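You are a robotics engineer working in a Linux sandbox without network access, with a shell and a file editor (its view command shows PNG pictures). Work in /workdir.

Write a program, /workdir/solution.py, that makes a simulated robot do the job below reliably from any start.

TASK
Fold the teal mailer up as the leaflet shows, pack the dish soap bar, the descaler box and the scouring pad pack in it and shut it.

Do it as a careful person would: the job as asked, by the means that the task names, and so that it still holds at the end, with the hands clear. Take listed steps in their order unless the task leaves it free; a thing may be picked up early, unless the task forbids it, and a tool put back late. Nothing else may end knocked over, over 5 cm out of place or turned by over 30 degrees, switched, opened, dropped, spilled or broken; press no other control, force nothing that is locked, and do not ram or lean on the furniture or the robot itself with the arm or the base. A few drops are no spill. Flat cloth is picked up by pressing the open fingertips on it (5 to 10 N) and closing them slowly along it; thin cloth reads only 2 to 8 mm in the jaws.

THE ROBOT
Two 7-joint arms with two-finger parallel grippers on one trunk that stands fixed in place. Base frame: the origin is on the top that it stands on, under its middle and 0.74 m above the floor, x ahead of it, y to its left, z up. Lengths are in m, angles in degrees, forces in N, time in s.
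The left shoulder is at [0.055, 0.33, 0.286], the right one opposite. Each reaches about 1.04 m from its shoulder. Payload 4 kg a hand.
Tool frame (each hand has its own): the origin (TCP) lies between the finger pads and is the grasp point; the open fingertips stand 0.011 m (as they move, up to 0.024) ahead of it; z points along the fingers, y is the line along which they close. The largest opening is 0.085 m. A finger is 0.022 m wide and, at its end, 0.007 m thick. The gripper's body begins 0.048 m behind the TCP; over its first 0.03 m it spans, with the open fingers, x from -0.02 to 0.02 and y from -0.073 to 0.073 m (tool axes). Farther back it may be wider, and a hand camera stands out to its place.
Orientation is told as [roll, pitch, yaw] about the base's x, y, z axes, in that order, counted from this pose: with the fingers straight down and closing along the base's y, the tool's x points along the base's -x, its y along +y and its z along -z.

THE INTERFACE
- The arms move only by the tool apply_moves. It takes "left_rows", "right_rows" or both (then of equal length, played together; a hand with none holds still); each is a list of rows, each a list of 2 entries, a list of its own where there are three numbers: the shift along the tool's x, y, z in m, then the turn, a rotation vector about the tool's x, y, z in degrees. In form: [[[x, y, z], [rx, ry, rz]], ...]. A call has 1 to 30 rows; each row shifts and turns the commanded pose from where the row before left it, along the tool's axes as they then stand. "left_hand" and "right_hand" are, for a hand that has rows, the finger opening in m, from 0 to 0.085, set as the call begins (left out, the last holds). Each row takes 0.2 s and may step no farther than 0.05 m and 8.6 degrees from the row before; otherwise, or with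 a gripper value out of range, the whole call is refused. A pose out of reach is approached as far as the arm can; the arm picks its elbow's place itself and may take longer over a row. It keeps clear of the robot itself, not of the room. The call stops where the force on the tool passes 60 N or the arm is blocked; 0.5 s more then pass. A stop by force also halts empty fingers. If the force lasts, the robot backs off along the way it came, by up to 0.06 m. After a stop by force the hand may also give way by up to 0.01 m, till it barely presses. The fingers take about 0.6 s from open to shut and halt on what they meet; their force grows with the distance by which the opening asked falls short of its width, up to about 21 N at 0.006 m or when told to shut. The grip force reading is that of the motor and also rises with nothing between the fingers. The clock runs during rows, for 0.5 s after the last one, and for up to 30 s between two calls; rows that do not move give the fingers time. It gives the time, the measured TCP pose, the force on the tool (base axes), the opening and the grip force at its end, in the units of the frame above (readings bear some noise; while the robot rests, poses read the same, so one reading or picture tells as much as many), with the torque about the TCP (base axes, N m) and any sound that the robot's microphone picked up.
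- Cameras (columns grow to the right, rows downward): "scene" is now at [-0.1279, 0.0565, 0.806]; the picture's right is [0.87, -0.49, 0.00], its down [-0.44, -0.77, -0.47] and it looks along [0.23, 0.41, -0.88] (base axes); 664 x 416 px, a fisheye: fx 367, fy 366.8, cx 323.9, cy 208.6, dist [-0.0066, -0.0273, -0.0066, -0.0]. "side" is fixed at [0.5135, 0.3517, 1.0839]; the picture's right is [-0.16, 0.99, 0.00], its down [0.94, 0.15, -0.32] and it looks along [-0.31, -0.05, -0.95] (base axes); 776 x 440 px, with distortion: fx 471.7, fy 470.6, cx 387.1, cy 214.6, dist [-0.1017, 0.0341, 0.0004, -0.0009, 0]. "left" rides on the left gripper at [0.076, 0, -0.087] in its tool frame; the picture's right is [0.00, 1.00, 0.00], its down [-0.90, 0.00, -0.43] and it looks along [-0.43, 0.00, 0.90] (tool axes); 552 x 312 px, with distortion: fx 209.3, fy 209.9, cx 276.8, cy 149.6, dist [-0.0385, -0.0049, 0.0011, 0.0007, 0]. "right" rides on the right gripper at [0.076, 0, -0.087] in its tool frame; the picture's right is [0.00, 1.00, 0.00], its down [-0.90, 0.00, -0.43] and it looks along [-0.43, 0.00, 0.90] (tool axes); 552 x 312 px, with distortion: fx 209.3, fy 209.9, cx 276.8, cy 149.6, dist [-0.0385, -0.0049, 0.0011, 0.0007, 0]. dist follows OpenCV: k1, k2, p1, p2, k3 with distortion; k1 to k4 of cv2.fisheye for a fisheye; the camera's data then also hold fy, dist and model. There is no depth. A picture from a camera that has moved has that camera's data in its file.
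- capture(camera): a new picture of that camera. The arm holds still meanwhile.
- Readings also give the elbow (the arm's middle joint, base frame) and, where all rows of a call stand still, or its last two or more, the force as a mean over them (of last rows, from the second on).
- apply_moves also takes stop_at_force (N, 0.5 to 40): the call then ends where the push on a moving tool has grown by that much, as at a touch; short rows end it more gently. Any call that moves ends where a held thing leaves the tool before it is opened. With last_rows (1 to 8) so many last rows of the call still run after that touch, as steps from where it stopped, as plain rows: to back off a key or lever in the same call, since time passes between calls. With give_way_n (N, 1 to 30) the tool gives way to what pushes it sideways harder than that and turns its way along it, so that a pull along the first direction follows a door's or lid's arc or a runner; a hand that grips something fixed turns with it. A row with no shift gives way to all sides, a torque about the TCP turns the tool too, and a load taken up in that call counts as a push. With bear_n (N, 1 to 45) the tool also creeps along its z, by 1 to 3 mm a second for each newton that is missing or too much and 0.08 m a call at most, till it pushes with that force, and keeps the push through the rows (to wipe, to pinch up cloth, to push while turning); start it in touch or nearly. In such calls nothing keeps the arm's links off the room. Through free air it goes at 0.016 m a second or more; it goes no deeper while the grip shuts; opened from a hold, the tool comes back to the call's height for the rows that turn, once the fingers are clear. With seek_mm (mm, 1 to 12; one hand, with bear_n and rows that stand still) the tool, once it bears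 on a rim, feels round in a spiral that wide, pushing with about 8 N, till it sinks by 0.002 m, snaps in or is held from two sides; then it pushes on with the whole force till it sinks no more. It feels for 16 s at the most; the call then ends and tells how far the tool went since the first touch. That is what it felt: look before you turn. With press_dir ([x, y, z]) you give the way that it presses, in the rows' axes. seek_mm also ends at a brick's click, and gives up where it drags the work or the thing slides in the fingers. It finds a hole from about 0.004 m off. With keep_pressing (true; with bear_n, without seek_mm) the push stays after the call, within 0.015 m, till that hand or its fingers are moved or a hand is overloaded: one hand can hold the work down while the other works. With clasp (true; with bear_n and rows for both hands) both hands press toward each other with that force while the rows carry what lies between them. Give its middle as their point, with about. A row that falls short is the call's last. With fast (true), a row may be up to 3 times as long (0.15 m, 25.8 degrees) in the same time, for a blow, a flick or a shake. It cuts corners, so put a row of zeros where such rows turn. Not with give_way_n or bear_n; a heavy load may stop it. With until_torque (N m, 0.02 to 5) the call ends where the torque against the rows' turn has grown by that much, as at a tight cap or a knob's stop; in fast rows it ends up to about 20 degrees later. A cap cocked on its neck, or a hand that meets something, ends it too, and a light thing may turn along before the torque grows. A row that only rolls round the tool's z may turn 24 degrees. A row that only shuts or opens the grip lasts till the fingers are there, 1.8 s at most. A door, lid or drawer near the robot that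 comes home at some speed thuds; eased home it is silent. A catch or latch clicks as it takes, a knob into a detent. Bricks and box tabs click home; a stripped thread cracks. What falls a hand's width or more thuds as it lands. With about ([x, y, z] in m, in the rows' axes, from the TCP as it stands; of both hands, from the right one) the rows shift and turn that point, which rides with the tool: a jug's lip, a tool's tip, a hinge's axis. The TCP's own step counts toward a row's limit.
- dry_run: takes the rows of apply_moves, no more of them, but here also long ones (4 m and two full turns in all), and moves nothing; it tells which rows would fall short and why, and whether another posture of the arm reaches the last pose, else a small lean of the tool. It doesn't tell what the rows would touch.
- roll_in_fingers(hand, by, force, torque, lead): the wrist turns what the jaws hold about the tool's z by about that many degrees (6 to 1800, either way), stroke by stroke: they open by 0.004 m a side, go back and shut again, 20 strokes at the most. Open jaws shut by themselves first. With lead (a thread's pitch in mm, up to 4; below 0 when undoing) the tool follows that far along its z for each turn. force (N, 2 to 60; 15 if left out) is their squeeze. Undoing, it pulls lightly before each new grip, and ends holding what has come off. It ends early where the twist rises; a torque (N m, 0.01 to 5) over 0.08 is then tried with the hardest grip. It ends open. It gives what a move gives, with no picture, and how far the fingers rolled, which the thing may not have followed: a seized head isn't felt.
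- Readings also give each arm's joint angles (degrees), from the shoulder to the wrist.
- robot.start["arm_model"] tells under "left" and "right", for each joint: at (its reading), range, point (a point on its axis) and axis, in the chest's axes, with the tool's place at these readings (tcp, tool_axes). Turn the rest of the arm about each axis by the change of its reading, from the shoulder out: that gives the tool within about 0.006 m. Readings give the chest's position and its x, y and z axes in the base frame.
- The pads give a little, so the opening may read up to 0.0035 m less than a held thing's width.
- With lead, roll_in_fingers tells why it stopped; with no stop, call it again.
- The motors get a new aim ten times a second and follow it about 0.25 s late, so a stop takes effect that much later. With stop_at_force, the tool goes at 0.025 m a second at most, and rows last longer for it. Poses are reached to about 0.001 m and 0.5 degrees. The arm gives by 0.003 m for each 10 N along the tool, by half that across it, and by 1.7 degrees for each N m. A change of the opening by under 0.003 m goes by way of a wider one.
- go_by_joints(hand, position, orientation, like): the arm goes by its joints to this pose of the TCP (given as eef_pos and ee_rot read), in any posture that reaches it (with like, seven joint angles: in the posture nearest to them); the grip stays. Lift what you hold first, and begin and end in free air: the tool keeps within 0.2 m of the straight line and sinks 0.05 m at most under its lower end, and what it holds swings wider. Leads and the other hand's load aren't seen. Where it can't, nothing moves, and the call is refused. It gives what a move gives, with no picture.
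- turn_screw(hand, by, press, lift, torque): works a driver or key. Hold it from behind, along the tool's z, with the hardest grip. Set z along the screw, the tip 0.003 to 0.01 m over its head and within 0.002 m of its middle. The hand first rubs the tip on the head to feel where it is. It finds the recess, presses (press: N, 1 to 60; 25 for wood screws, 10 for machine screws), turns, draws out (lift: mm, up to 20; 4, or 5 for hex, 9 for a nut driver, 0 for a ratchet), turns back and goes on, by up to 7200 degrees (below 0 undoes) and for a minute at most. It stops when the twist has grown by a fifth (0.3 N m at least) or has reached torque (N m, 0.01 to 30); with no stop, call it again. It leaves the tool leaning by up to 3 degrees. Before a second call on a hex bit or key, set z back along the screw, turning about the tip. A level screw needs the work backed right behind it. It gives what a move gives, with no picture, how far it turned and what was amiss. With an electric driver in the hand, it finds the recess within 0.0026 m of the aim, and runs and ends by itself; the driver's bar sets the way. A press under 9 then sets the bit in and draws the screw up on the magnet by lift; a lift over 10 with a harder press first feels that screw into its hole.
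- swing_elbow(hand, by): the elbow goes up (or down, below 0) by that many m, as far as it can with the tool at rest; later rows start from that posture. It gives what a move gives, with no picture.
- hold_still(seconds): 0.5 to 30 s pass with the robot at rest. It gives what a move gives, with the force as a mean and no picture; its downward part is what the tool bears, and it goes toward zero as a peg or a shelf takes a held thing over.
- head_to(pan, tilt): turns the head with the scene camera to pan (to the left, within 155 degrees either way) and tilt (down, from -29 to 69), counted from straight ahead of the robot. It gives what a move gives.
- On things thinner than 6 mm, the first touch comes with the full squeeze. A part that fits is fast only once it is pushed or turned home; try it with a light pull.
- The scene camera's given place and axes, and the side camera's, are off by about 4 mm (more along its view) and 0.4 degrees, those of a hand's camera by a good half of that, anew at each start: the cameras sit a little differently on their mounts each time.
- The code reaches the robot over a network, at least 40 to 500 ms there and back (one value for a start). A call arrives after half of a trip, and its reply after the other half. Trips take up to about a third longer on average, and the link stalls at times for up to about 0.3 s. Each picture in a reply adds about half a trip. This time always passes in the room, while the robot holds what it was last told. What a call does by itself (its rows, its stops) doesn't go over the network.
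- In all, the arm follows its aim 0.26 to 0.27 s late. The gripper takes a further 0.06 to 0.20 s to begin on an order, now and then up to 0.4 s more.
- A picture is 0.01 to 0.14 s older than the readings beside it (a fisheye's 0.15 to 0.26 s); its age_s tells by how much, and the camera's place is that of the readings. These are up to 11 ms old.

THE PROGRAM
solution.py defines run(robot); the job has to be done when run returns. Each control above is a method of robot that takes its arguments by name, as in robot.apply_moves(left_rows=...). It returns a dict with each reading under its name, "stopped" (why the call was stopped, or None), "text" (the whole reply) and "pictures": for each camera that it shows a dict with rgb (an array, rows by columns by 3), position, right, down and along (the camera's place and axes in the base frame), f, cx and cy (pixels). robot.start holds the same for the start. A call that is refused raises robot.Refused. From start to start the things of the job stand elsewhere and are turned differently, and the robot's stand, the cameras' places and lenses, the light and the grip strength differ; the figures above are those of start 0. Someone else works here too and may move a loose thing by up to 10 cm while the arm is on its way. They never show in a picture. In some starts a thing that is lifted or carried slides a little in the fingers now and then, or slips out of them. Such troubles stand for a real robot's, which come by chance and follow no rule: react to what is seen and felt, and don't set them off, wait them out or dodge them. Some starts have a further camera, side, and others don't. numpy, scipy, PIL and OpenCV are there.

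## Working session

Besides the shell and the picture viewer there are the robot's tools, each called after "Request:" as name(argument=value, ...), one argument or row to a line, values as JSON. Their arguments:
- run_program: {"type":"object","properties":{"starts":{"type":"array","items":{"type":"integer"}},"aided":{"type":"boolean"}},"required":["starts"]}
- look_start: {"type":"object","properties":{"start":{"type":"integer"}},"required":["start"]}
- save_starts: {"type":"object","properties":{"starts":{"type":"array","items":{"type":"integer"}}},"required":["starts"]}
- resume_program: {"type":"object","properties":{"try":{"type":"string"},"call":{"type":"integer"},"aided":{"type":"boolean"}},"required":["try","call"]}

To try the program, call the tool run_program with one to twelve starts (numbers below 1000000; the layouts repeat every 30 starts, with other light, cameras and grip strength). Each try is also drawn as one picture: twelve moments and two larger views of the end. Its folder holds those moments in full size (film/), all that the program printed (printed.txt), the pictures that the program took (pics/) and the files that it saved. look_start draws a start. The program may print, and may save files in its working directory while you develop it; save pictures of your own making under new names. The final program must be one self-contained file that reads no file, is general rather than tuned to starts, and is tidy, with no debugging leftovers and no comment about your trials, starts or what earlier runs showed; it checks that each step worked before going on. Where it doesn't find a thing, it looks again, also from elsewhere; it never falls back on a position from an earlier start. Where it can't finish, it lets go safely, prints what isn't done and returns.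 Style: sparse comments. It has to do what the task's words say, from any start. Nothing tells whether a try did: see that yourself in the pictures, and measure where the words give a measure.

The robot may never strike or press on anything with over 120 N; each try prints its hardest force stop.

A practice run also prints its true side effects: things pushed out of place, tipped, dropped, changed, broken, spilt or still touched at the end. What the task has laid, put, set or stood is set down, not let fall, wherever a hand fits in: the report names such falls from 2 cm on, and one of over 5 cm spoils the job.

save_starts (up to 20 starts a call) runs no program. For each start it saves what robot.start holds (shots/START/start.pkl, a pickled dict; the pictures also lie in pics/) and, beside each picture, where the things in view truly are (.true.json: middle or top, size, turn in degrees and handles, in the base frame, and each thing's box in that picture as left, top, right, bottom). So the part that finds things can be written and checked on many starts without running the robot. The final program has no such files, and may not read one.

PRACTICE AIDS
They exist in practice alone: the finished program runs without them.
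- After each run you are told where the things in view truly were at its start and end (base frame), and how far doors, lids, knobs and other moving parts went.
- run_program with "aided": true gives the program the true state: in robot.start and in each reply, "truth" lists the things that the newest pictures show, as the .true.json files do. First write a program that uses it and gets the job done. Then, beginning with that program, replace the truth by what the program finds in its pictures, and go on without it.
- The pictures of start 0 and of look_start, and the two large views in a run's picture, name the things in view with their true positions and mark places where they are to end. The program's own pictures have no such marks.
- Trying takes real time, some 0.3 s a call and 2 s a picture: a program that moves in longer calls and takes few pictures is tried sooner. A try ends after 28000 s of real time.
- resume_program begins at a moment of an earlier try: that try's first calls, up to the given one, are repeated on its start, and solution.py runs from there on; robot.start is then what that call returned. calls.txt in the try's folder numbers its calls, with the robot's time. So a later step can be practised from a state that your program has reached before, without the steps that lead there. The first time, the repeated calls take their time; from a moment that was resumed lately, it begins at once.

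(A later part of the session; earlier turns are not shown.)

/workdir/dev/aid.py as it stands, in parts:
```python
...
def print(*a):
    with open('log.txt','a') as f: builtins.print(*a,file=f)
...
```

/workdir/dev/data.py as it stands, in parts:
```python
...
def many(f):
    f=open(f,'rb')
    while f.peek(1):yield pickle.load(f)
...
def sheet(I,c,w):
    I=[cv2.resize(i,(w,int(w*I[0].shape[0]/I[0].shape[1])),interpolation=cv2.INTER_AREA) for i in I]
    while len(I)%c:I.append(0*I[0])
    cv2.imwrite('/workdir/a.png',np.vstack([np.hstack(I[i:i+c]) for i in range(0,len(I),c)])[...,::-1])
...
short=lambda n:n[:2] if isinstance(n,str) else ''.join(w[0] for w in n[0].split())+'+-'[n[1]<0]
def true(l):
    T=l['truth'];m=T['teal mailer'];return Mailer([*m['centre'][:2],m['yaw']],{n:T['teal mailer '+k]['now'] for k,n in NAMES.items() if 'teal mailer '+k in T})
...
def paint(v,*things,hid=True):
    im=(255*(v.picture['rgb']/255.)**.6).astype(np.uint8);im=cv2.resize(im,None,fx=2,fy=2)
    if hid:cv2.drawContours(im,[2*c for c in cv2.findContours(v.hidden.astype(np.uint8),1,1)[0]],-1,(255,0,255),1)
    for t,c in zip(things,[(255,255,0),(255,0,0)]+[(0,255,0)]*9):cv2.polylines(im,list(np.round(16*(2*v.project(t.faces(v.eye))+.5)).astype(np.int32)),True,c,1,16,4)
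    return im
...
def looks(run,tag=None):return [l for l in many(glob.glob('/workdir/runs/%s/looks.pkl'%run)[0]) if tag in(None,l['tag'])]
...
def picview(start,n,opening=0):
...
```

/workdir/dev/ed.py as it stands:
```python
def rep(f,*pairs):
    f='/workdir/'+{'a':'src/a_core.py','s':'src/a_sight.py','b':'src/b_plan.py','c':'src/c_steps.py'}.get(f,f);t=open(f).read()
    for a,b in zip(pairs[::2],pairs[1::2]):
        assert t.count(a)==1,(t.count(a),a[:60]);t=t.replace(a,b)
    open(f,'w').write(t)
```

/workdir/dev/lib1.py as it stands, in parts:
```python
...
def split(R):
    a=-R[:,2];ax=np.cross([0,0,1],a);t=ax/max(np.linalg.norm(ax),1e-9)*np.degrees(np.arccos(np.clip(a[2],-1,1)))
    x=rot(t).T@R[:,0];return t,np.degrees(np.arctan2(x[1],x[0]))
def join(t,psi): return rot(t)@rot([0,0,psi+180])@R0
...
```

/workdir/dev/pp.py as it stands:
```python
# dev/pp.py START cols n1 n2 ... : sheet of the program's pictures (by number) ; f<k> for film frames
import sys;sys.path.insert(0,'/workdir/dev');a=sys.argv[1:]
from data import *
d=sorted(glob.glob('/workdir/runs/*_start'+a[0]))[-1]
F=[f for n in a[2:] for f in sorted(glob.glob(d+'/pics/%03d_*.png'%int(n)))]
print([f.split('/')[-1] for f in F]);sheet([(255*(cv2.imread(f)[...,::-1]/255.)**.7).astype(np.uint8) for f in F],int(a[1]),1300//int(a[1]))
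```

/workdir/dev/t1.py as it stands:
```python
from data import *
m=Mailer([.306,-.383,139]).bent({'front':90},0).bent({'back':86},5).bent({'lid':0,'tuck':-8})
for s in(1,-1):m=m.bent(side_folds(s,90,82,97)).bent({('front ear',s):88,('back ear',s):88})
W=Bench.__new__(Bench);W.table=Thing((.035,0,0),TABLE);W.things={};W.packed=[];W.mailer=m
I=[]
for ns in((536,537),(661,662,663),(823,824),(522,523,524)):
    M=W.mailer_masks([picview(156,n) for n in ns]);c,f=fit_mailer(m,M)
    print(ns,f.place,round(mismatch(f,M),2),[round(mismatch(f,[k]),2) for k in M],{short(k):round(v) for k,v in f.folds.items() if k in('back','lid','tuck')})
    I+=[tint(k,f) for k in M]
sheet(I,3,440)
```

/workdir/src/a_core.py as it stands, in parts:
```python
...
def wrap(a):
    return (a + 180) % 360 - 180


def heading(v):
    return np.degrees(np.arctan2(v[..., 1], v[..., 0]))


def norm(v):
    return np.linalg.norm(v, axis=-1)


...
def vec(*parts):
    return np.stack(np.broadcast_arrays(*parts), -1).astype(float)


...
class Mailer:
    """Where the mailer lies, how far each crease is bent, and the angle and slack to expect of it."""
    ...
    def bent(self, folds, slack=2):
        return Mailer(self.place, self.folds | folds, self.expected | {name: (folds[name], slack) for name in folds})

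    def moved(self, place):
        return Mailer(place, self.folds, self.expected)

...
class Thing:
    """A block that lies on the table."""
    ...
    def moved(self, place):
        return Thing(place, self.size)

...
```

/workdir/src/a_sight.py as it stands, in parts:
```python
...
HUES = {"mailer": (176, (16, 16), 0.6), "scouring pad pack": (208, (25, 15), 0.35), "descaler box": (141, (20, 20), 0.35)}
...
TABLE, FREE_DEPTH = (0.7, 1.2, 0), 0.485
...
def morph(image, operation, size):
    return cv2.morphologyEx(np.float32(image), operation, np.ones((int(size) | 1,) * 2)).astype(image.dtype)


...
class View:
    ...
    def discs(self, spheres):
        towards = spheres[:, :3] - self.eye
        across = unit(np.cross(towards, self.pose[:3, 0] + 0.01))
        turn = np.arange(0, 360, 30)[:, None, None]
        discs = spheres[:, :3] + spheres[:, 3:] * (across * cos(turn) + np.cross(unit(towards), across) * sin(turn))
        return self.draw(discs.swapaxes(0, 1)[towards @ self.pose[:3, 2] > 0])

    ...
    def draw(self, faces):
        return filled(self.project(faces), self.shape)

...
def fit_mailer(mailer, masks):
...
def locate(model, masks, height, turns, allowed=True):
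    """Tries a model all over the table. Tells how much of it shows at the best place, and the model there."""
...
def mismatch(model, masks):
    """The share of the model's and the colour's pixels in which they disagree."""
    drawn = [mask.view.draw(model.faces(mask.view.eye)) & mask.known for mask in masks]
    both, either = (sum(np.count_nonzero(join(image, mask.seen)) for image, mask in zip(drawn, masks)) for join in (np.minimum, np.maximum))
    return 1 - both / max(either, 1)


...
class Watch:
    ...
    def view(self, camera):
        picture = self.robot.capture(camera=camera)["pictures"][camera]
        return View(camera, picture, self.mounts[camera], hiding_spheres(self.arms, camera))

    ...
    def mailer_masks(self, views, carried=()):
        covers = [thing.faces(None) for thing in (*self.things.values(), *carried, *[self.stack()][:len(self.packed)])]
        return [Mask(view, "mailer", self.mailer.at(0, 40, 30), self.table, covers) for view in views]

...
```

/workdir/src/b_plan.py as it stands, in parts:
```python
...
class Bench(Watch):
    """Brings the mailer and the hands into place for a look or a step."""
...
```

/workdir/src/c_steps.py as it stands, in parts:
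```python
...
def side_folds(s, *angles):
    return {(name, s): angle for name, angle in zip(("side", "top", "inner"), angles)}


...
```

View /workdir/a.png

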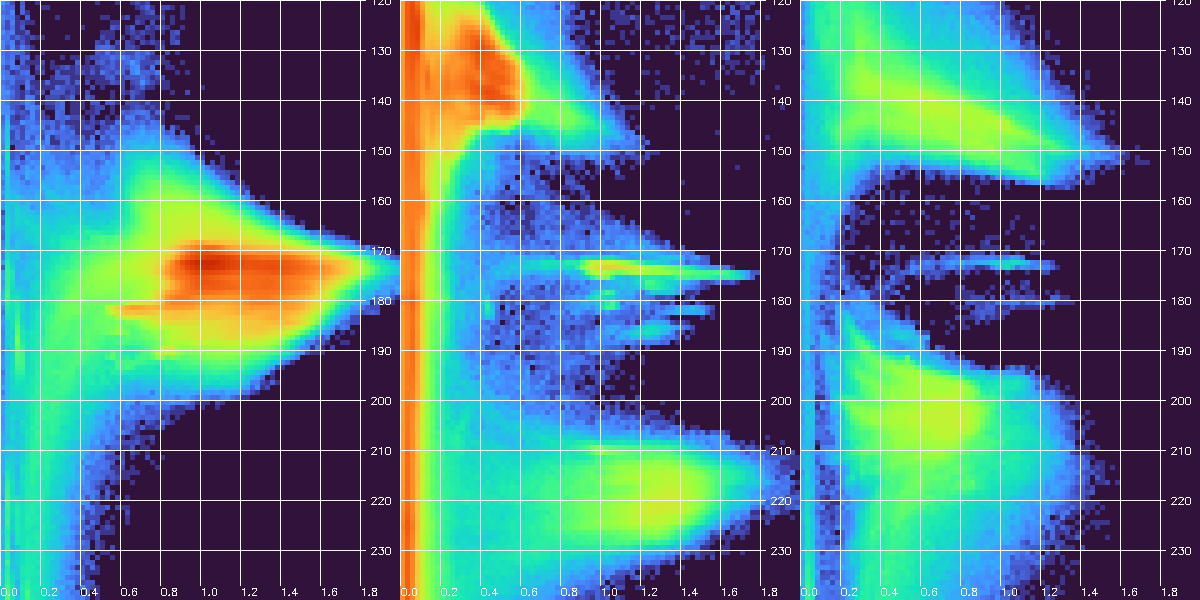

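```bash
cd /workdir/dev; export OMP_NUM_THREADS=1 OPENBLAS_NUM_THREADS=1; cat ed.py; cp -r ../src ../src080; python3 - <<'E'
from ed import rep
rep('s','''        self.hidden = self.discs(spheres) > 0
''','''        tint = vec(self.light[0] - self.light[1], self.light[2] - self.light[1])
        self.hue, self.vivid, self.hidden = heading(tint), norm(tint), self.discs(spheres) > 0
''','''    def likeness(self, name, table, scale):
        """From 0 to 1, how far each pixel has a thing's colour; scale is the size of a pixel there in mm."""
        red, green, blue = self.light
        if name in HUES:
            middle, spreads, least = HUES[name]
            off, vivid = np.abs(wrap(heading(vec(red - green, blue - green)) - middle)), np.hypot(red - green, blue - green)
            core = morph((off < np.interp(vivid, [0.6, 0.85], spreads)) & (vivid > least), cv2.MORPH_OPEN, 1 if name == "mailer" else 3)
            return morph(morph(core, cv2.MORPH_DILATE, 5) & (off < 2.5 * spreads[1]) & (vivid > least / 2), cv2.MORPH_CLOSE, 9 / scale)
''','''    def tinted(self, hue, spread, least):
        return (np.abs(wrap(self.hue - hue)) < spread) & (self.vivid > least)

    def likeness(self, name, table, scale):
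        """From 0 to 1, how far each pixel has a thing's colour; scale is the size of a pixel there in mm."""
        if name in HUES:
            hue, spreads, least = HUES[name]
            core = morph(self.tinted(hue, np.interp(self.vivid, [0.6, 0.85], spreads), least), cv2.MORPH_OPEN, 1 if name == "mailer" else 3)
            return morph(morph(core, cv2.MORPH_DILATE, 5) & self.tinted(hue, 2.5 * spreads[1], least / 2), cv2.MORPH_CLOSE, 9 / scale)
        red, green, blue = self.light
''','''        covered = view.draw(np.reshape(covers, (-1, 24, 3))) > 0
''','''        covered = (view.draw(np.reshape(covers, (-1, 24, 3))) > 0) | view.tinted(*NEARLY_TEAL) & (name == "mailer")
''','''CAMERAS = {''','''NEARLY_TEAL = (179, 27, 0.33)
CAMERAS = {''')
E
python3 t1.py; ls ../runs/080_start165/pics | grep png | awk -F_ '$1>215 && $1<470' | sed 's/.png//' | tr '\n' ' '; cat ../runs/080_start165/printed.txt | uniq -c | cut -c1-150 | head; python3 pp.py 165 3 308 309 310 322 323 324 338 339 340 353 354 355 370 371 372 383 384 385 386 387
```

```text
def rep(f,*pairs):
    f='/workdir/'+{'a':'src/a_core.py','s':'src/a_sight.py','b':'src/b_plan.py','c':'src/c_steps.py'}.get(f,f);t=open(f).read()
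    for a,b in zip(pairs[::2],pairs[1::2]):
        assert t.count(a)==1,(t.count(a),a[:60]);t=t.replace(a,b)
    open(f,'w').write(t)
(536, 537) [  0.30403234  -0.38380997 138.32953457] 0.09 [0.09, 0.09] {'ba': 90, 'li': 2, 'tu': -9}
(661, 662, 663) [  0.30388129  -0.38748628 138.6259698 ] 0.08 [0.09, 0.09, 0.05] {'ba': 91, 'li': 3, 'tu': -13}
(823, 824) [  0.30301829  -0.38866684 137.2310347 ] 0.06 [0.07, 0.06] {'ba': 89, 'li': 4, 'tu': -10}
(522, 523, 524) [  0.30314622  -0.38626181 137.87065472] 0.1 [0.52, 0.06, 0.1] {'ba': 93, 'li': -3, 'tu': -6}
216_left 217_right 229_scene 230_left 231_right 244_scene 245_left 246_right 251_left 259_scene 260_left 261_right 268_scene 269_left 270_right 283_left 288_scene 289_left 290_right 308_scene 309_right 320_scene 321_left 322_right 343_left 349_scene 350_left 351_right 367_scene 368_left 369_right 379_scene 380_right 388_scene 389_right 394_right 399_scene 400_right 420_scene 421_right 434_scene 435_left 436_right 448_left 452_scene 453_left 454_right 469_scene       1 locking a side: stopped in row 2 (left hand): the force on the tool passed its limit at 66 N (the readings are from after the stop); the comma
      1 locking a side: stopped in row 2 (left hand): the force on the tool passed its limit at 65 N (the readings are from after the stop); the comma
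      1 locking a side: stopped in row 4 (left hand): the force on the tool passed its limit at 64 N (the readings are from after the stop); the comma
      1 locking a side: the mailer is not where it was
      1 locking a side: stopped in row 18 (right hand): the force on the tool passed its limit at 67 N (the readings are from after the stop); the com
      1 locking a side: stopped in row 18 (right hand): the force on the tool passed its limit at 73 N (the readings are from after the stop); the com
      1 locking a side: stopped in row 18 (right hand): the force on the tool passed its limit at 70 N (the readings are from after the stop); the com
      1 locking a side: stopped in row 18 (right hand): the force on the tool passed its limit at 64 N (the readings are from after the stop); the com
      1 locking a side: stopped in row 18 (right hand): the force on the tool passed its limit at 70 N (the readings are from after the stop); the com
      1 locking a side: stopped in row 18 (right hand): the force on the tool passed its limit at 71 N (the readings are from after the stop); the com
['308_scene.png', '309_right.png', '322_right.png']
```

```bash
cd /workdir/dev; export OMP_NUM_THREADS=1 OPENBLAS_NUM_THREADS=1; python3 pp.py 165 3 244 259 260 288 289 290 308 320 322 349 350 351 367 379 380 388 389 400
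```

```text
['244_scene.png', '259_scene.png', '260_left.png', '288_scene.png', '289_left.png', '290_right.png', '308_scene.png', '320_scene.png', '322_right.png', '349_scene.png', '350_left.png', '351_right.png', '367_scene.png', '379_scene.png', '380_right.png', '388_scene.png', '389_right.png', '400_right.png']
```

View /workdir/a.png

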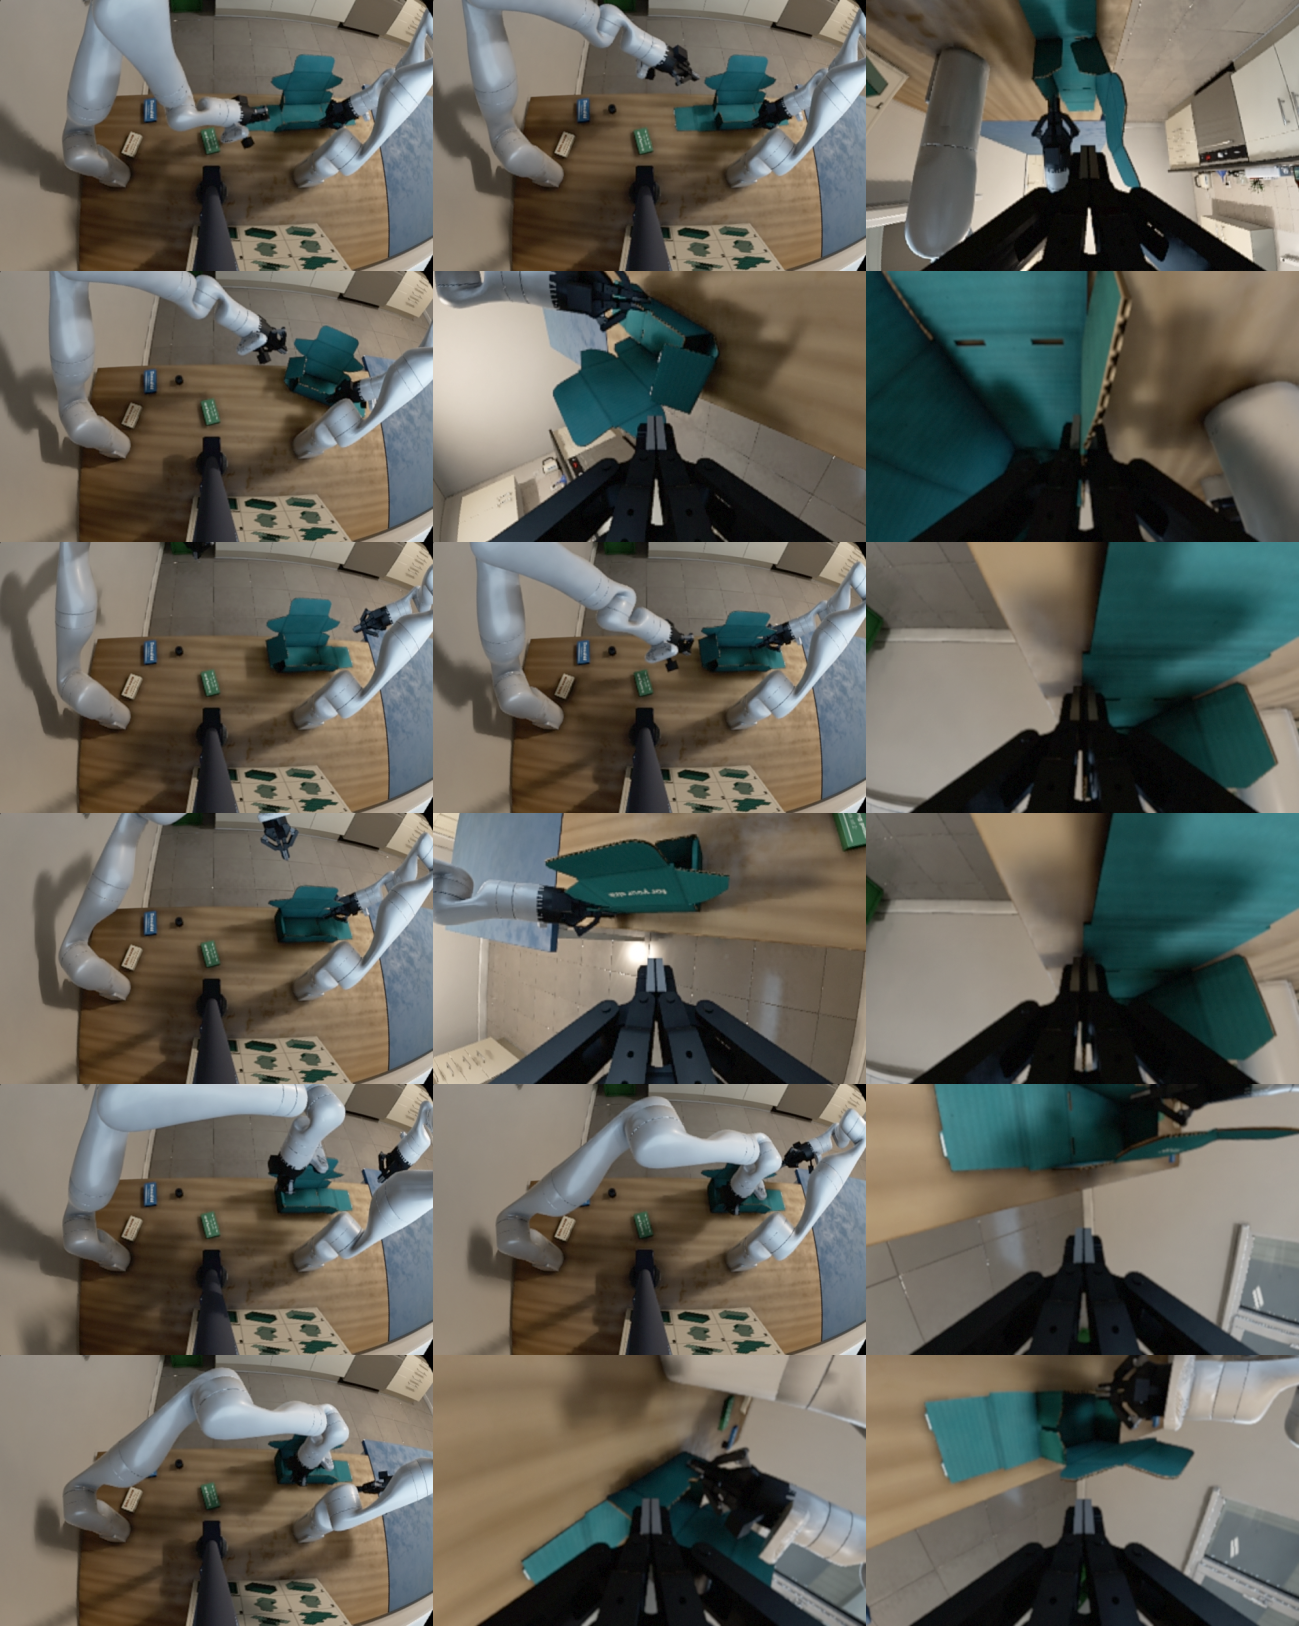

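```bash
cd /workdir/dev; export OMP_NUM_THREADS=1 OPENBLAS_NUM_THREADS=1; python3 pp.py 165 2 400 421 435 436 448 453 452 454; sed -n 400,452p ../runs/080_start165/calls.txt | awk '{printf "%s %s %s; ",$1,$2,substr($4,1,2)}'
```

```text
['400_right.png', '421_right.png', '435_left.png', '436_right.png', '448_left.png', '453_left.png', '452_scene.png', '454_right.png']
400 787.5 ap; 401 788.9 ap; 402 790.7 ap; 403 792.1 ap; 404 793.7 ap; 405 796.9 ap; 406 799.9 ap; 407 801.6 ap; 408 807.2 ap; 409 809.6 ap; 410 812.2 ap; 411 812.4 ca; 412 814.2 ap; 413 816.3 go; 414 817.4 ap; 415 817.7 ca; 416 818.1 ca; 417 818.5 ca; 418 824.5 ap; 419 828.1 go; 420 831.6 go; 421 834.8 go; 422 835.9 ap; 423 836.9 ap; 424 838.7 ap; 425 840.3 ap; 426 841.7 ap; 427 842.7 ap; 428 844.1 ap; 429 846.8 go; 430 849.1 go; 431 850.3 ap; 432 850.5 ca; 433 850.9 ca; 434 853.8 ap; 435 855.8 ap; 436 858.4 ap; 437 865.1 ap; 438 866.1 ap; 439 867.9 ap; 440 869.6 ap; 441 870.9 ap; 442 874.0 go; 443 876.4 go; 444 878.6 go; 445 880.8 go; 446 882.8 go; 447 884.8 go; 448 886.5 go; 449 887.7 ap; 450 888.0 ca; 451 888.4 ca; 452 888.8 ca; 
```

View /workdir/a.png

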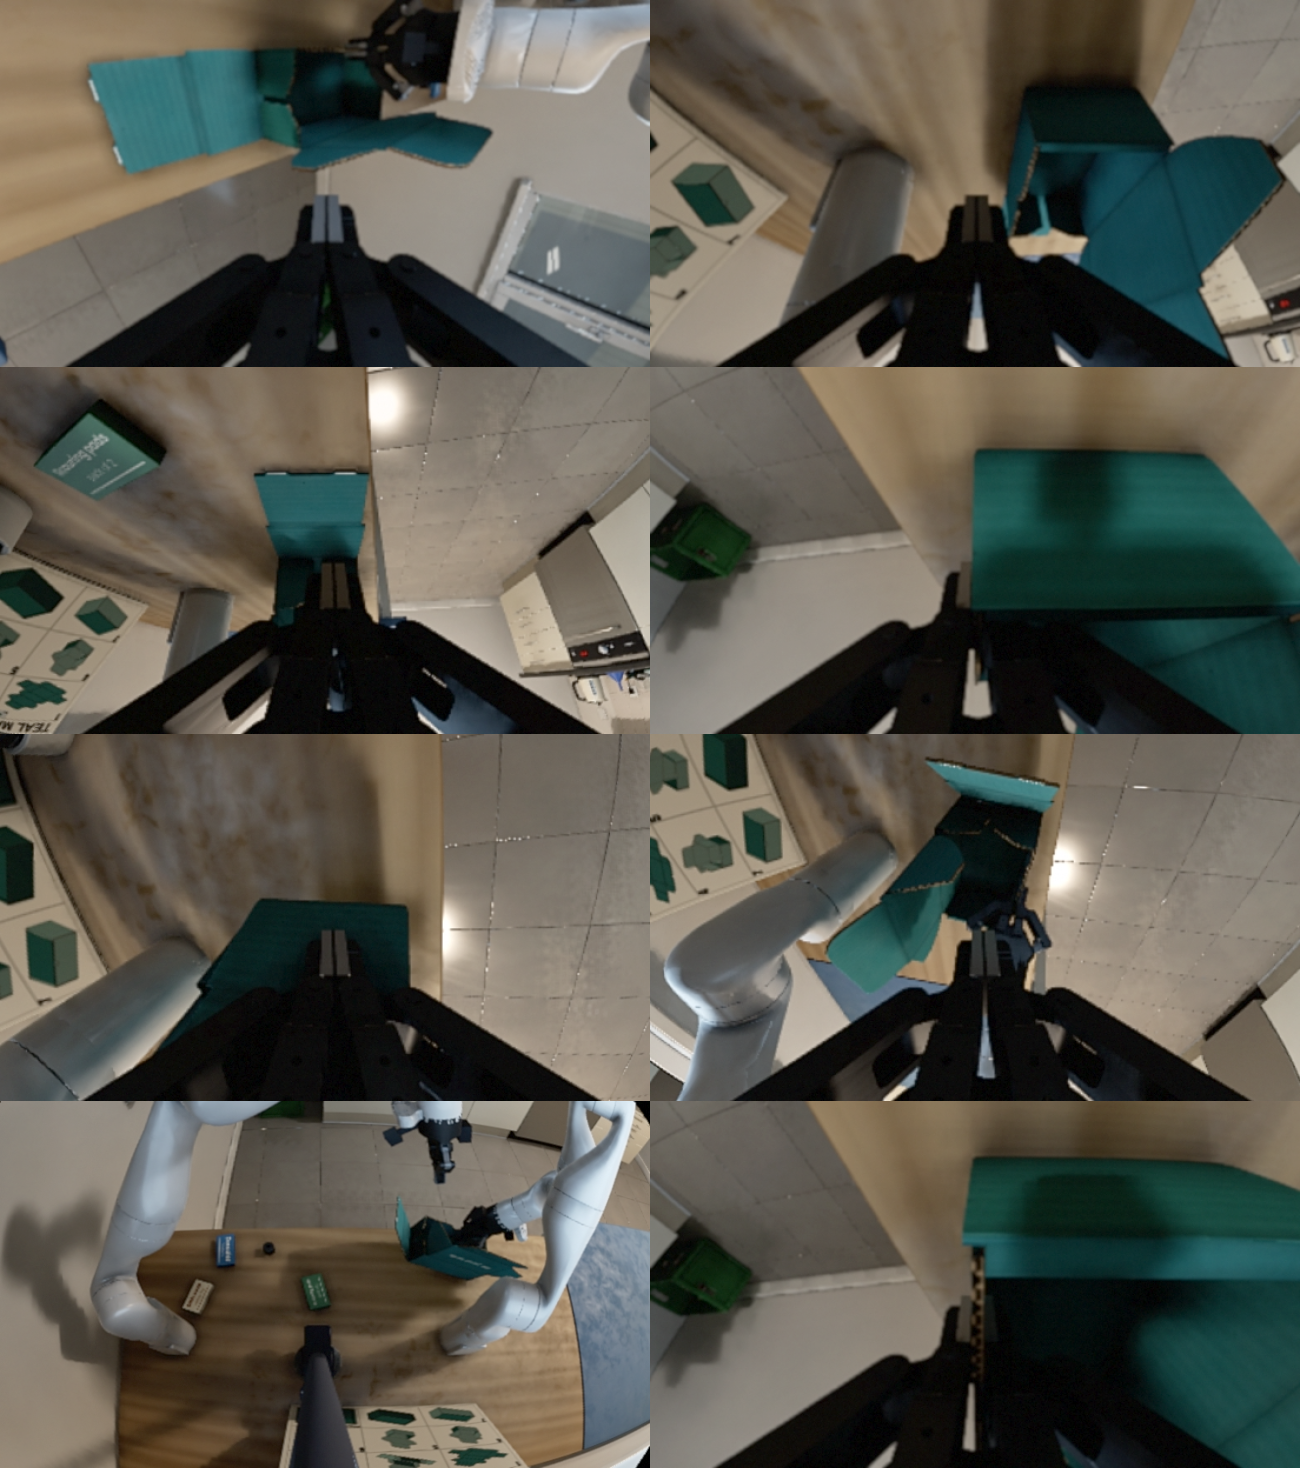

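```bash
cd /workdir/dev; export OMP_NUM_THREADS=1 OPENBLAS_NUM_THREADS=1; cat > t1.py <<'E'
from data import *
m=Mailer([.306,-.383,139]).bent({'front':90},0).bent({'back':86},5).bent({'lid':0,'tuck':-8,('wing',1):0},20)
m=m.bent(side_folds(-1,90,82,97))
for s in(1,-1):m=m.bent({('front ear',s):88,('back ear',s):88},8)
W=Bench.__new__(Bench);W.table=Thing((.035,0,0),TABLE);W.things={};W.packed=[];W.mailer=m
I=[]
for ns,p in(((400,),(.28,-.37,270)),((420,421),None),((434,435),None)):
    M=W.mailer_masks([picview(165,n) for n in ns]);g=m.moved(p) if p else locate(m,M[:1],.003,range(0,360,10))[1]
    if len(ns)>1:M[0].known=M[0].seen.copy() if ns[0]==420 else M[0].known
    c,f=fit_mailer(g,M);c,f=fit_mailer(f,M)
    print(ns,f.place,round(mismatch(f,M),2),[round(mismatch(f,[k]),2) for k in M],{short(k):round(v) for k,v in f.folds.items() if k in('back','lid','tuck',('wing',1))})
    I+=[paint(k.view,f,hid=False) for k in M]
sheet(I[1:]+I[:1],2,660)
E
python3 t1.py
```

```text
(400,) [  0.28805117  -0.33850934 270.68572388] 0.03 [0.03] {'ba': 89, 'li': 14, 'tu': -15, 'w+': 1}
(420, 421) [  0.32657317  -0.34447073 323.44336301] 0.2 [0.36, 0.16] {'ba': 49, 'li': 83, 'tu': -28, 'w+': 1}
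(434, 435) [ 0.29412588 -0.2872235  79.10605466] 0.06 [0.07, 0.04] {'ba': 94, 'li': -4, 'tu': 5, 'w+': -2}
```

View /workdir/a.png

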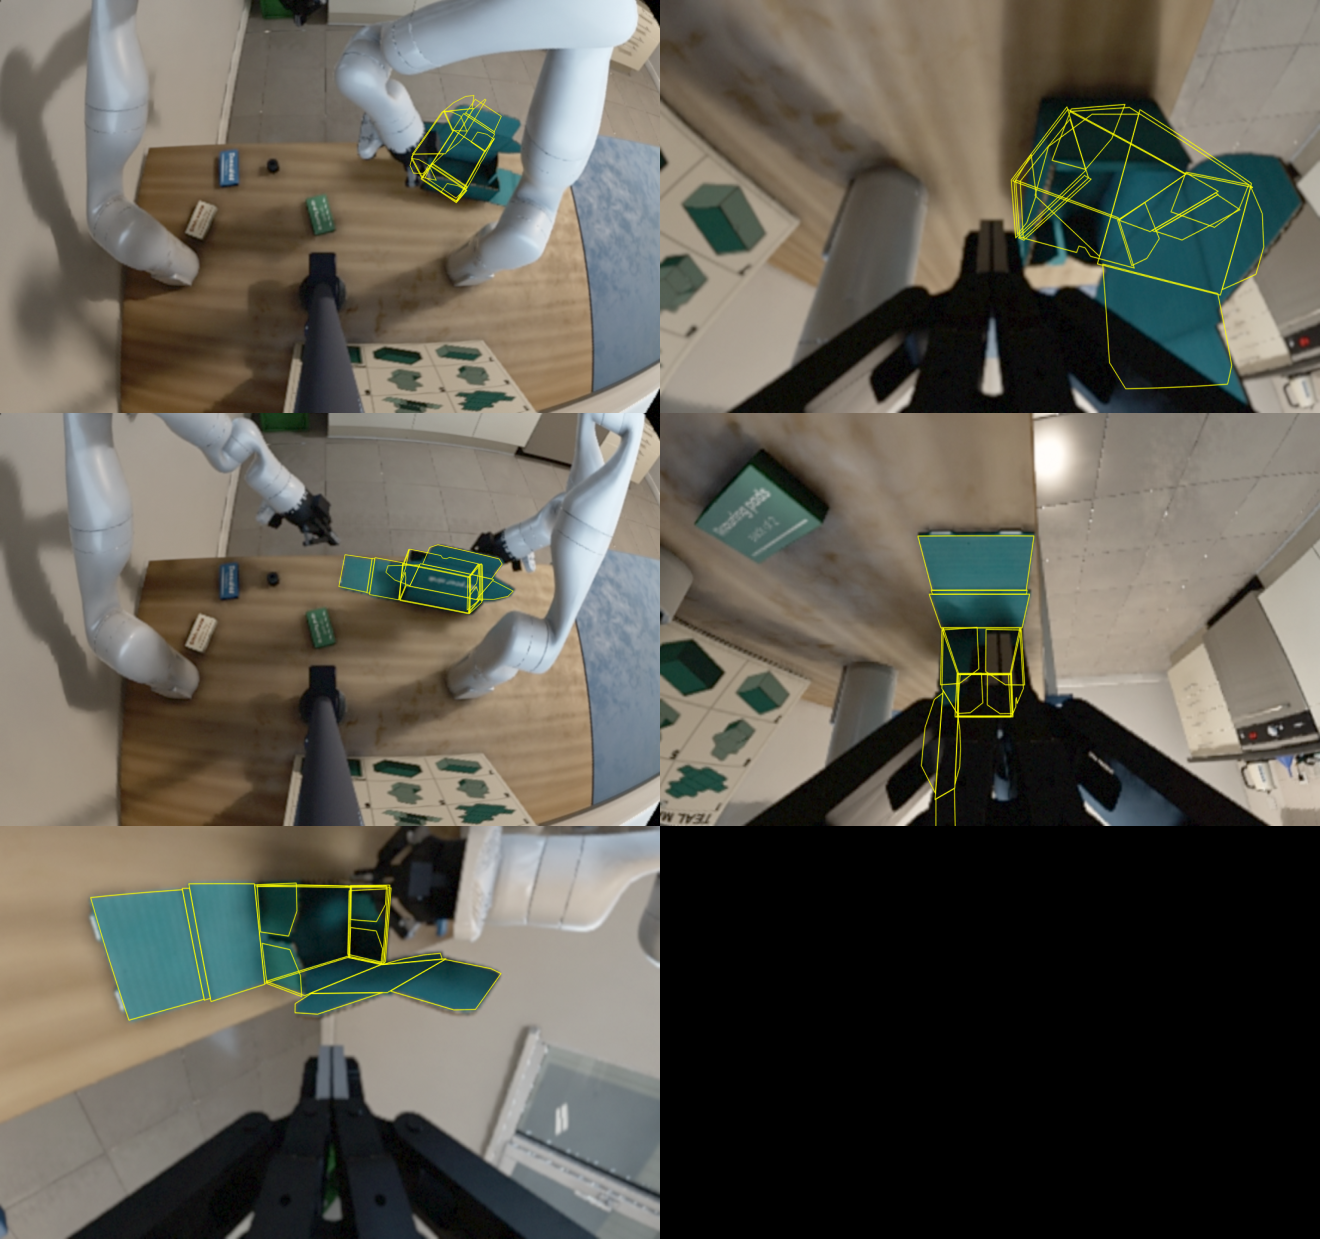

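```bash
cd /workdir/dev; export OMP_NUM_THREADS=1 OPENBLAS_NUM_THREADS=1; cat > t2.py <<'E'
from data import *
for f in sorted(glob.glob('/workdir/runs/07[349]_*/looks.pkl')):
    o=[];last=None
    for l in many(f):
        if l['tag']!='see' or 'teal mailer' not in l['truth']:continue
        d=l['doing']
        if d in('folding the ears in','rolling a side','locking a side'):
            t=true(l).folds;x='%d/%d'%(t['back'],t['lid'])
            if d!=last:o.append(d[0].upper());last=d
            if l['outcomes'] and o[-1]!=x:o.append(x)
    print(f.split('/')[-2][:3],f.split('/')[-2][9:],' '.join(o)[:130])
E
python3 t2.py; cat > t1.py <<'E'
from data import *
m=Mailer([.288,-.3385,270.7]).bent({'front':87},3).bent({'back':86},5).bent({'lid':0,'tuck':-8,('wing',1):0},20)
m=m.bent(side_folds(-1,90,82,97)).bent({('front ear',-1):88,('back ear',-1):88})
W=Bench.__new__(Bench);W.table=Thing((.035,0,0),TABLE);W.things={};W.packed=[];W.mailer=m
I=[]
for ns,e in(((350,),0),((380,),0),((389,),90)):
    M=W.mailer_masks([picview(165,n) for n in ns]);g=m.bent({('front ear',1):-10,('back ear',1):e},8)
    c,f=fit_mailer(g,M);c,f=fit_mailer(f,M)
    print(ns,f.place,round(mismatch(f,M),2),{short(k):round(v) for k,v in f.folds.items() if k in('back','lid','tuck',('wing',1))})
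    I+=[paint(k.view,f,hid=False) for k in M]
for n in (379,388,399):I.append(paint(picview(165,n),hid=False)[150:462,700:1252])
sheet(I,3,440)
E
python3 t1.py
```

```text
073 102 F 71/0 R 71/0 L 90/0 F 89/0 R 89/0 L 89/0
073 105 F 71/0 R 72/0 L 89/0 F 89/0 R 89/0 L 91/0
073 106 F 76/0 R 73/0 L 90/1 F 89/0 R 89/0 L 89/0
073 107 F 78/0 71/0 R 72/0 L 90/0 F 90/0 R 89/0 L 89/0
073 108 F 71/0 R 72/0 L 89/0 F 89/0 R 89/0 L 90/0
073 113 F 72/0 R 71/0 L 90/0 F 89/0 R 89/0 L 90/0
073 114 
073 117 F 72/0 R 73/0 L 89/0 F 89/0 R 89/0 L 91/0
073 118 F 71/0 R 72/0 L 89/0 F 89/0 R 89/0 L 91/0
073 92 F 72/0 R 71/0 L 89/0 F 89/0 R 89/0 L 90/0
073 97 F 71/0 R 71/0 L 89/-1 F 89/0 R 89/0 L 91/0
073 98 F 74/0 R 72/0 L 90/0 F 89/0 R 89/0 L 89/0
074 114 F 71/0 R 71/0 L 89/0 F 89/0 R 89/0 L 90/0
074 120 F 72/0 R 71/0 L 89/0 F 89/0 R 89/0 L 89/0
074 121 F 69/0 R 72/0 L 89/0 F 89/0 R 89/0 L 91/0
074 123 F 68/0 R 70/0 L 89/0 F 89/0 R 89/0 L 89/0
074 124 F 69/0 R 71/0 L 89/0 F 89/0 R 89/0 L 90/0
074 125 F 72/0 R 72/0 L 89/0 F 89/0 R 89/0 L 89/0
074 129 F 80/0 R 73/0
074 131 F 72/0 R 72/0 L 89/0 77/0 89/0 F 89/0 R 89/0 L 90/0
074 133 F 79/0 71/0 R 71/0 L 89/0 F 89/0 R 89/0 L 90/0
074 139 F 70/0 R 71/0 L 89/0 F 89/0 R 89/0 L 91/0 90/0
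074 140 F 72/1 R 72/1 L 89/1 F 89/1 R 89/1 L 91/1
074 141 F 72/0 R 72/0 L 90/0 F 90/0 R 89/0 L 89/0
079 114 F 71/0 R 70/0 L 89/0 F 89/0 R 89/0 L 89/0
079 121 F 72/0 R 74/0 L 89/0 F 89/0 R 89/0 L 90/0
079 128 F 71/0 R 72/0 L 90/0 F 89/0 R 89/0 L 89/0
079 129 F 73/0 R 72/0 L 89/0 F 89/0 R 89/0 L 90/0
079 131 F 72/0 R 74/0 L 89/0 F 89/0 R 89/0 L 90/0
079 133 F 75/0 71/0 R 72/0 L 89/0 F 89/0 R 89/0 L 89/0
079 136 F 77/0 R 73/0 L 90/0 F 90/0 R 89/0 L 89/0
079 140 F 70/0 R 71/0 L 89/0 F 89/0 R 89/0 L 89/0
079 142 F 73/9 R 72/9 L 90/7 F 90/8 R 81/1 L 89/1
079 145 F 69/0 R 71/0 L 89/0 F 89/0 R 89/0 L 89/0
079 146 F 76/0 73/0 R 72/0 L 89/0 F 89/0 R 89/0 L 90/0
079 149 F 73/0 R 72/0 L 89/0 78/0 89/0 F 89/0 R 89/0 L 90/0
(350,) [  0.28470617  -0.33487965 272.62406773] 0.03 {'ba': 85, 'li': 21, 'tu': -19, 'w+': -3}
(380,) [  0.28497976  -0.33954852 271.89676072] 0.04 {'ba': 91, 'li': 10, 'tu': -14, 'w+': 0}
(389,) [  0.28894674  -0.33984028 270.68224627] 0.07 {'ba': 87, 'li': 13, 'tu': -19, 'w+': 0}
```

View /workdir/a.png

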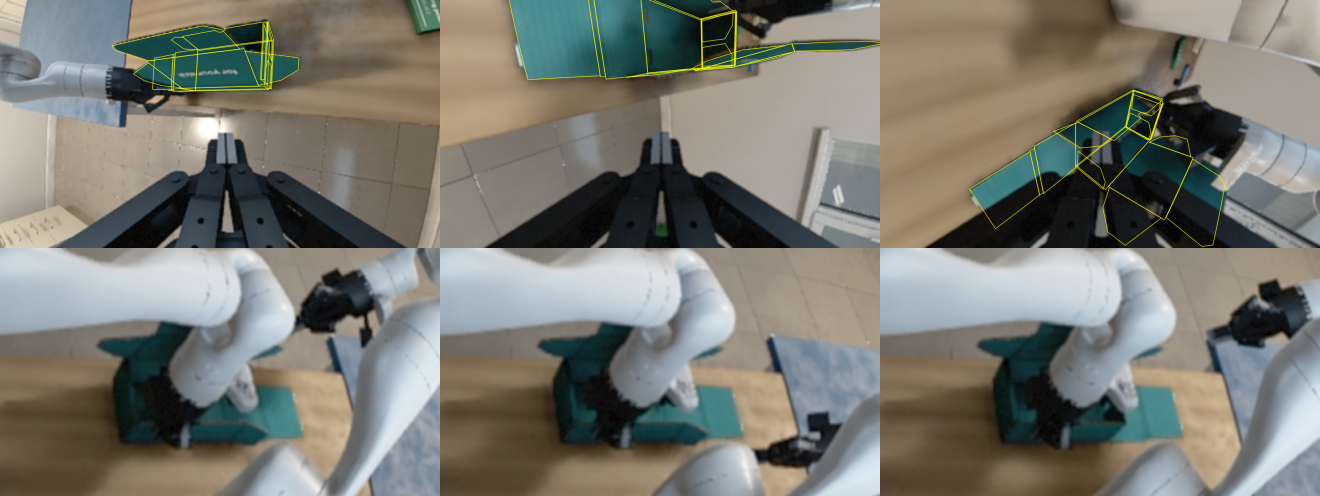

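```bash
cd /workdir/dev; export OMP_NUM_THREADS=1 OPENBLAS_NUM_THREADS=1; grep -n -m14 -A0 -E "pulled|over|back wall" ../runs/079_start142/log.txt | cut -c1-220; echo; for s in 114 121 128 129 131 133 136 140 145 146 149; do grep -E "pulled|over" ../runs/079_start$s/log.txt | tail -2 | cut -c1-150; done; cat rd.py;  ls ../runs/080_start165/pics | grep png | awk -F_ '$1>66 && $1<232' | sed 's/.png//' | tr '\n' ' '
```

```text
25:over #133 t230 L5.2,7.0,29.1 R-1.7,-5.1,10.1 M339,-241,57 fr=148 fe+=-29 fe-=-29
--
32:== raising the back wall
--
38:pulled #202 t350 L-1.5,4.4,29.7 R-2.8,3.4,-0.3 M315,-298,-40 tilt1 ba=9 li=12 tu=-37 s-=-5 t-=5
--
40:over #218 t382 L-1.1,3.3,28.9 R-1.7,3.6,11.4 M315,-299,-40 fr=76 ba=145 li=8 be+=-19 be-=-19

pulled #167 t273 L-0.9,-4.2,30.0 R-1.4,5.4,-1.4 M270,-152,-120 tilt1 ba=10 li=5 tu=-31 be-=-3 s-=-4 t-=4
over #182 t301 L-0.5,-3.8,29.7 R1.7,5.4,9.7 M270,-152,-120 ba=146 be+=-20 be-=-20
pulled #188 t374 L-3.6,2.6,28.9 R-2.4,5.5,-1.4 M316,-407,-48 tilt1 ba=138 li=6 tu=-33 be-=-4 s-=-5 t-=4
over #203 t407 L-2.6,2.0,28.5 R-2.5,4.8,10.7 M316,-407,-48 fr=82 ba=146 be+=-22 be-=-22
pulled #206 t363 L2.1,-6.0,29.6 R-9.9,2.5,1.7 M229,-139,-158 tilt3 li=6 tu=-34 be-=-5 s-=-10 t-=8
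over #221 t394 L1.9,-4.8,29.0 R1.9,5.9,9.6 M229,-141,-158 fr=82 ba=146 be-=-22
pulled #186 t332 L-0.6,-1.8,31.1 R-4.0,6.4,-2.0 M233,-147,-99 tilt1 ba=138 li=5 tu=-31 be-=-4 s-=-6 t-=5
over #201 t362 L-0.0,-1.6,30.7 R2.2,4.8,10.8 M233,-147,-99 ba=146 be+=-21 be-=-21
pulled #176 t333 L-4.6,3.9,30.4 R-2.4,4.5,-0.6 M318,-397,-49 tilt1 ba=138 li=6 tu=-33 be-=-4 s-=-3 t-=3
over #191 t364 L-2.5,2.6,28.6 R-3.0,4.8,10.7 M318,-398,-49 fr=83 ba=146 be+=-21 be-=-21
pulled #175 t297 L-1.9,-6.1,28.6 R-5.7,7.7,-2.6 M295,-260,-121 tilt2 ba=138 li=6 tu=-34 be-=-5 s-=-9 t-=7
over #190 t327 L-1.2,-5.6,29.7 R1.5,4.5,10.6 M296,-261,-121 ba=146 be+=-20 be-=-20
pulled #201 t362 L1.0,-2.6,30.7 R-5.2,6.7,-2.2 M199,-137,-108 tilt2 li=4 tu=-31 be-=-4 s-=-8 t-=6
over #217 t393 L0.6,-2.4,30.4 R2.4,6.2,9.8 M201,-137,-108 fr=82 ba=146 be-=-22
pulled #150 t260 L0.5,-3.4,29.8 R-1.6,6.7,-1.8 M237,-43,-127 tilt1 ba=138 li=6 tu=-33 be-=-5 s-=-6 t-=5
over #165 t287 L0.3,-3.4,29.8 R1.5,5.7,9.9 M236,-43,-127 ba=146 be+=-21 be-=-21
pulled #164 t266 L0.3,-2.4,30.8 R-2.2,7.3,-2.1 M275,-39,-116 ba=138 li=6 tu=-34 be-=-5 s-=-6 t-=6
over #179 t293 L0.6,-2.3,30.5 R3.7,5.6,10.4 M275,-39,-116 ba=146 be+=-21 be-=-21
pulled #165 t330 L-2.5,-4.4,29.4 R-1.9,6.7,-2.1 M266,-220,-114 tilt1 ba=138 li=6 tu=-33 be-=-5 s-=-6 t-=6
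over #180 t362 L-1.9,-3.9,28.9 R3.5,6.0,10.0 M266,-220,-114 fr=82 ba=146 be+=-22 be-=-22
pulled #166 t320 L-0.8,-4.8,29.5 R-3.0,6.1,-1.4 M251,-181,-123 tilt1 ba=10 li=6 tu=-33 be-=-4 s-=-5 t-=4
over #181 t351 L-0.7,-4.2,29.1 R2.7,7.1,9.4 M253,-182,-123 fr=82 ba=147 be+=-22 be-=-22
# dev/rd.py START l|r a b : fingertip in the mailer frame (as of the nearest earlier look) for times a..b of the newest run of that start
import sys;sys.path.insert(0,'/workdir/dev');a=sys.argv[1:]
from data import *
d=sorted(glob.glob('/workdir/runs/*_start'+a[0]))[-1]
h={'l':'left','r':'right'}[a[1]];R=many(d+'/readings.pkl');L=[(l['views'][0]['reading']['time_s'],true(l) if l['truth'] else Mailer(*l['mailer'])) for l in many(d+'/looks.pkl')]
for r in R:
    if not float(a[2])<=r['time_s']<=float(a[3]):continue
    M=[m for t,m in L if t<=max(r['time_s'],L[0][0])][-1]
    Q=Rotation.from_euler('xyz',r[h+'_ee_rot'],degrees=True).as_matrix()@DOWNWARD
    print(round(r['time_s']),*np.round(M.local(r[h+'_eef_pos']+Q[:,2]*TIP),1),'| g',round(r[h+'_gripper_width']*1000,1),'F',*np.round(r[h+'_wrist_force']@M.axes,1),(r['stopped'] or '')[11:18])
067_scene 068_scene 069_left 070_right 079_scene 080_left 081_right 094_scene 095_left 100_scene 101_left 102_right 113_scene 114_right 121_right 126_scene 127_right 143_scene 144_right 163_scene 164_left 165_right 174_scene 175_right 193_scene 194_right 199_right 206_scene 207_right 215_scene 216_left 217_right 229_scene 230_left 231_right 
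```

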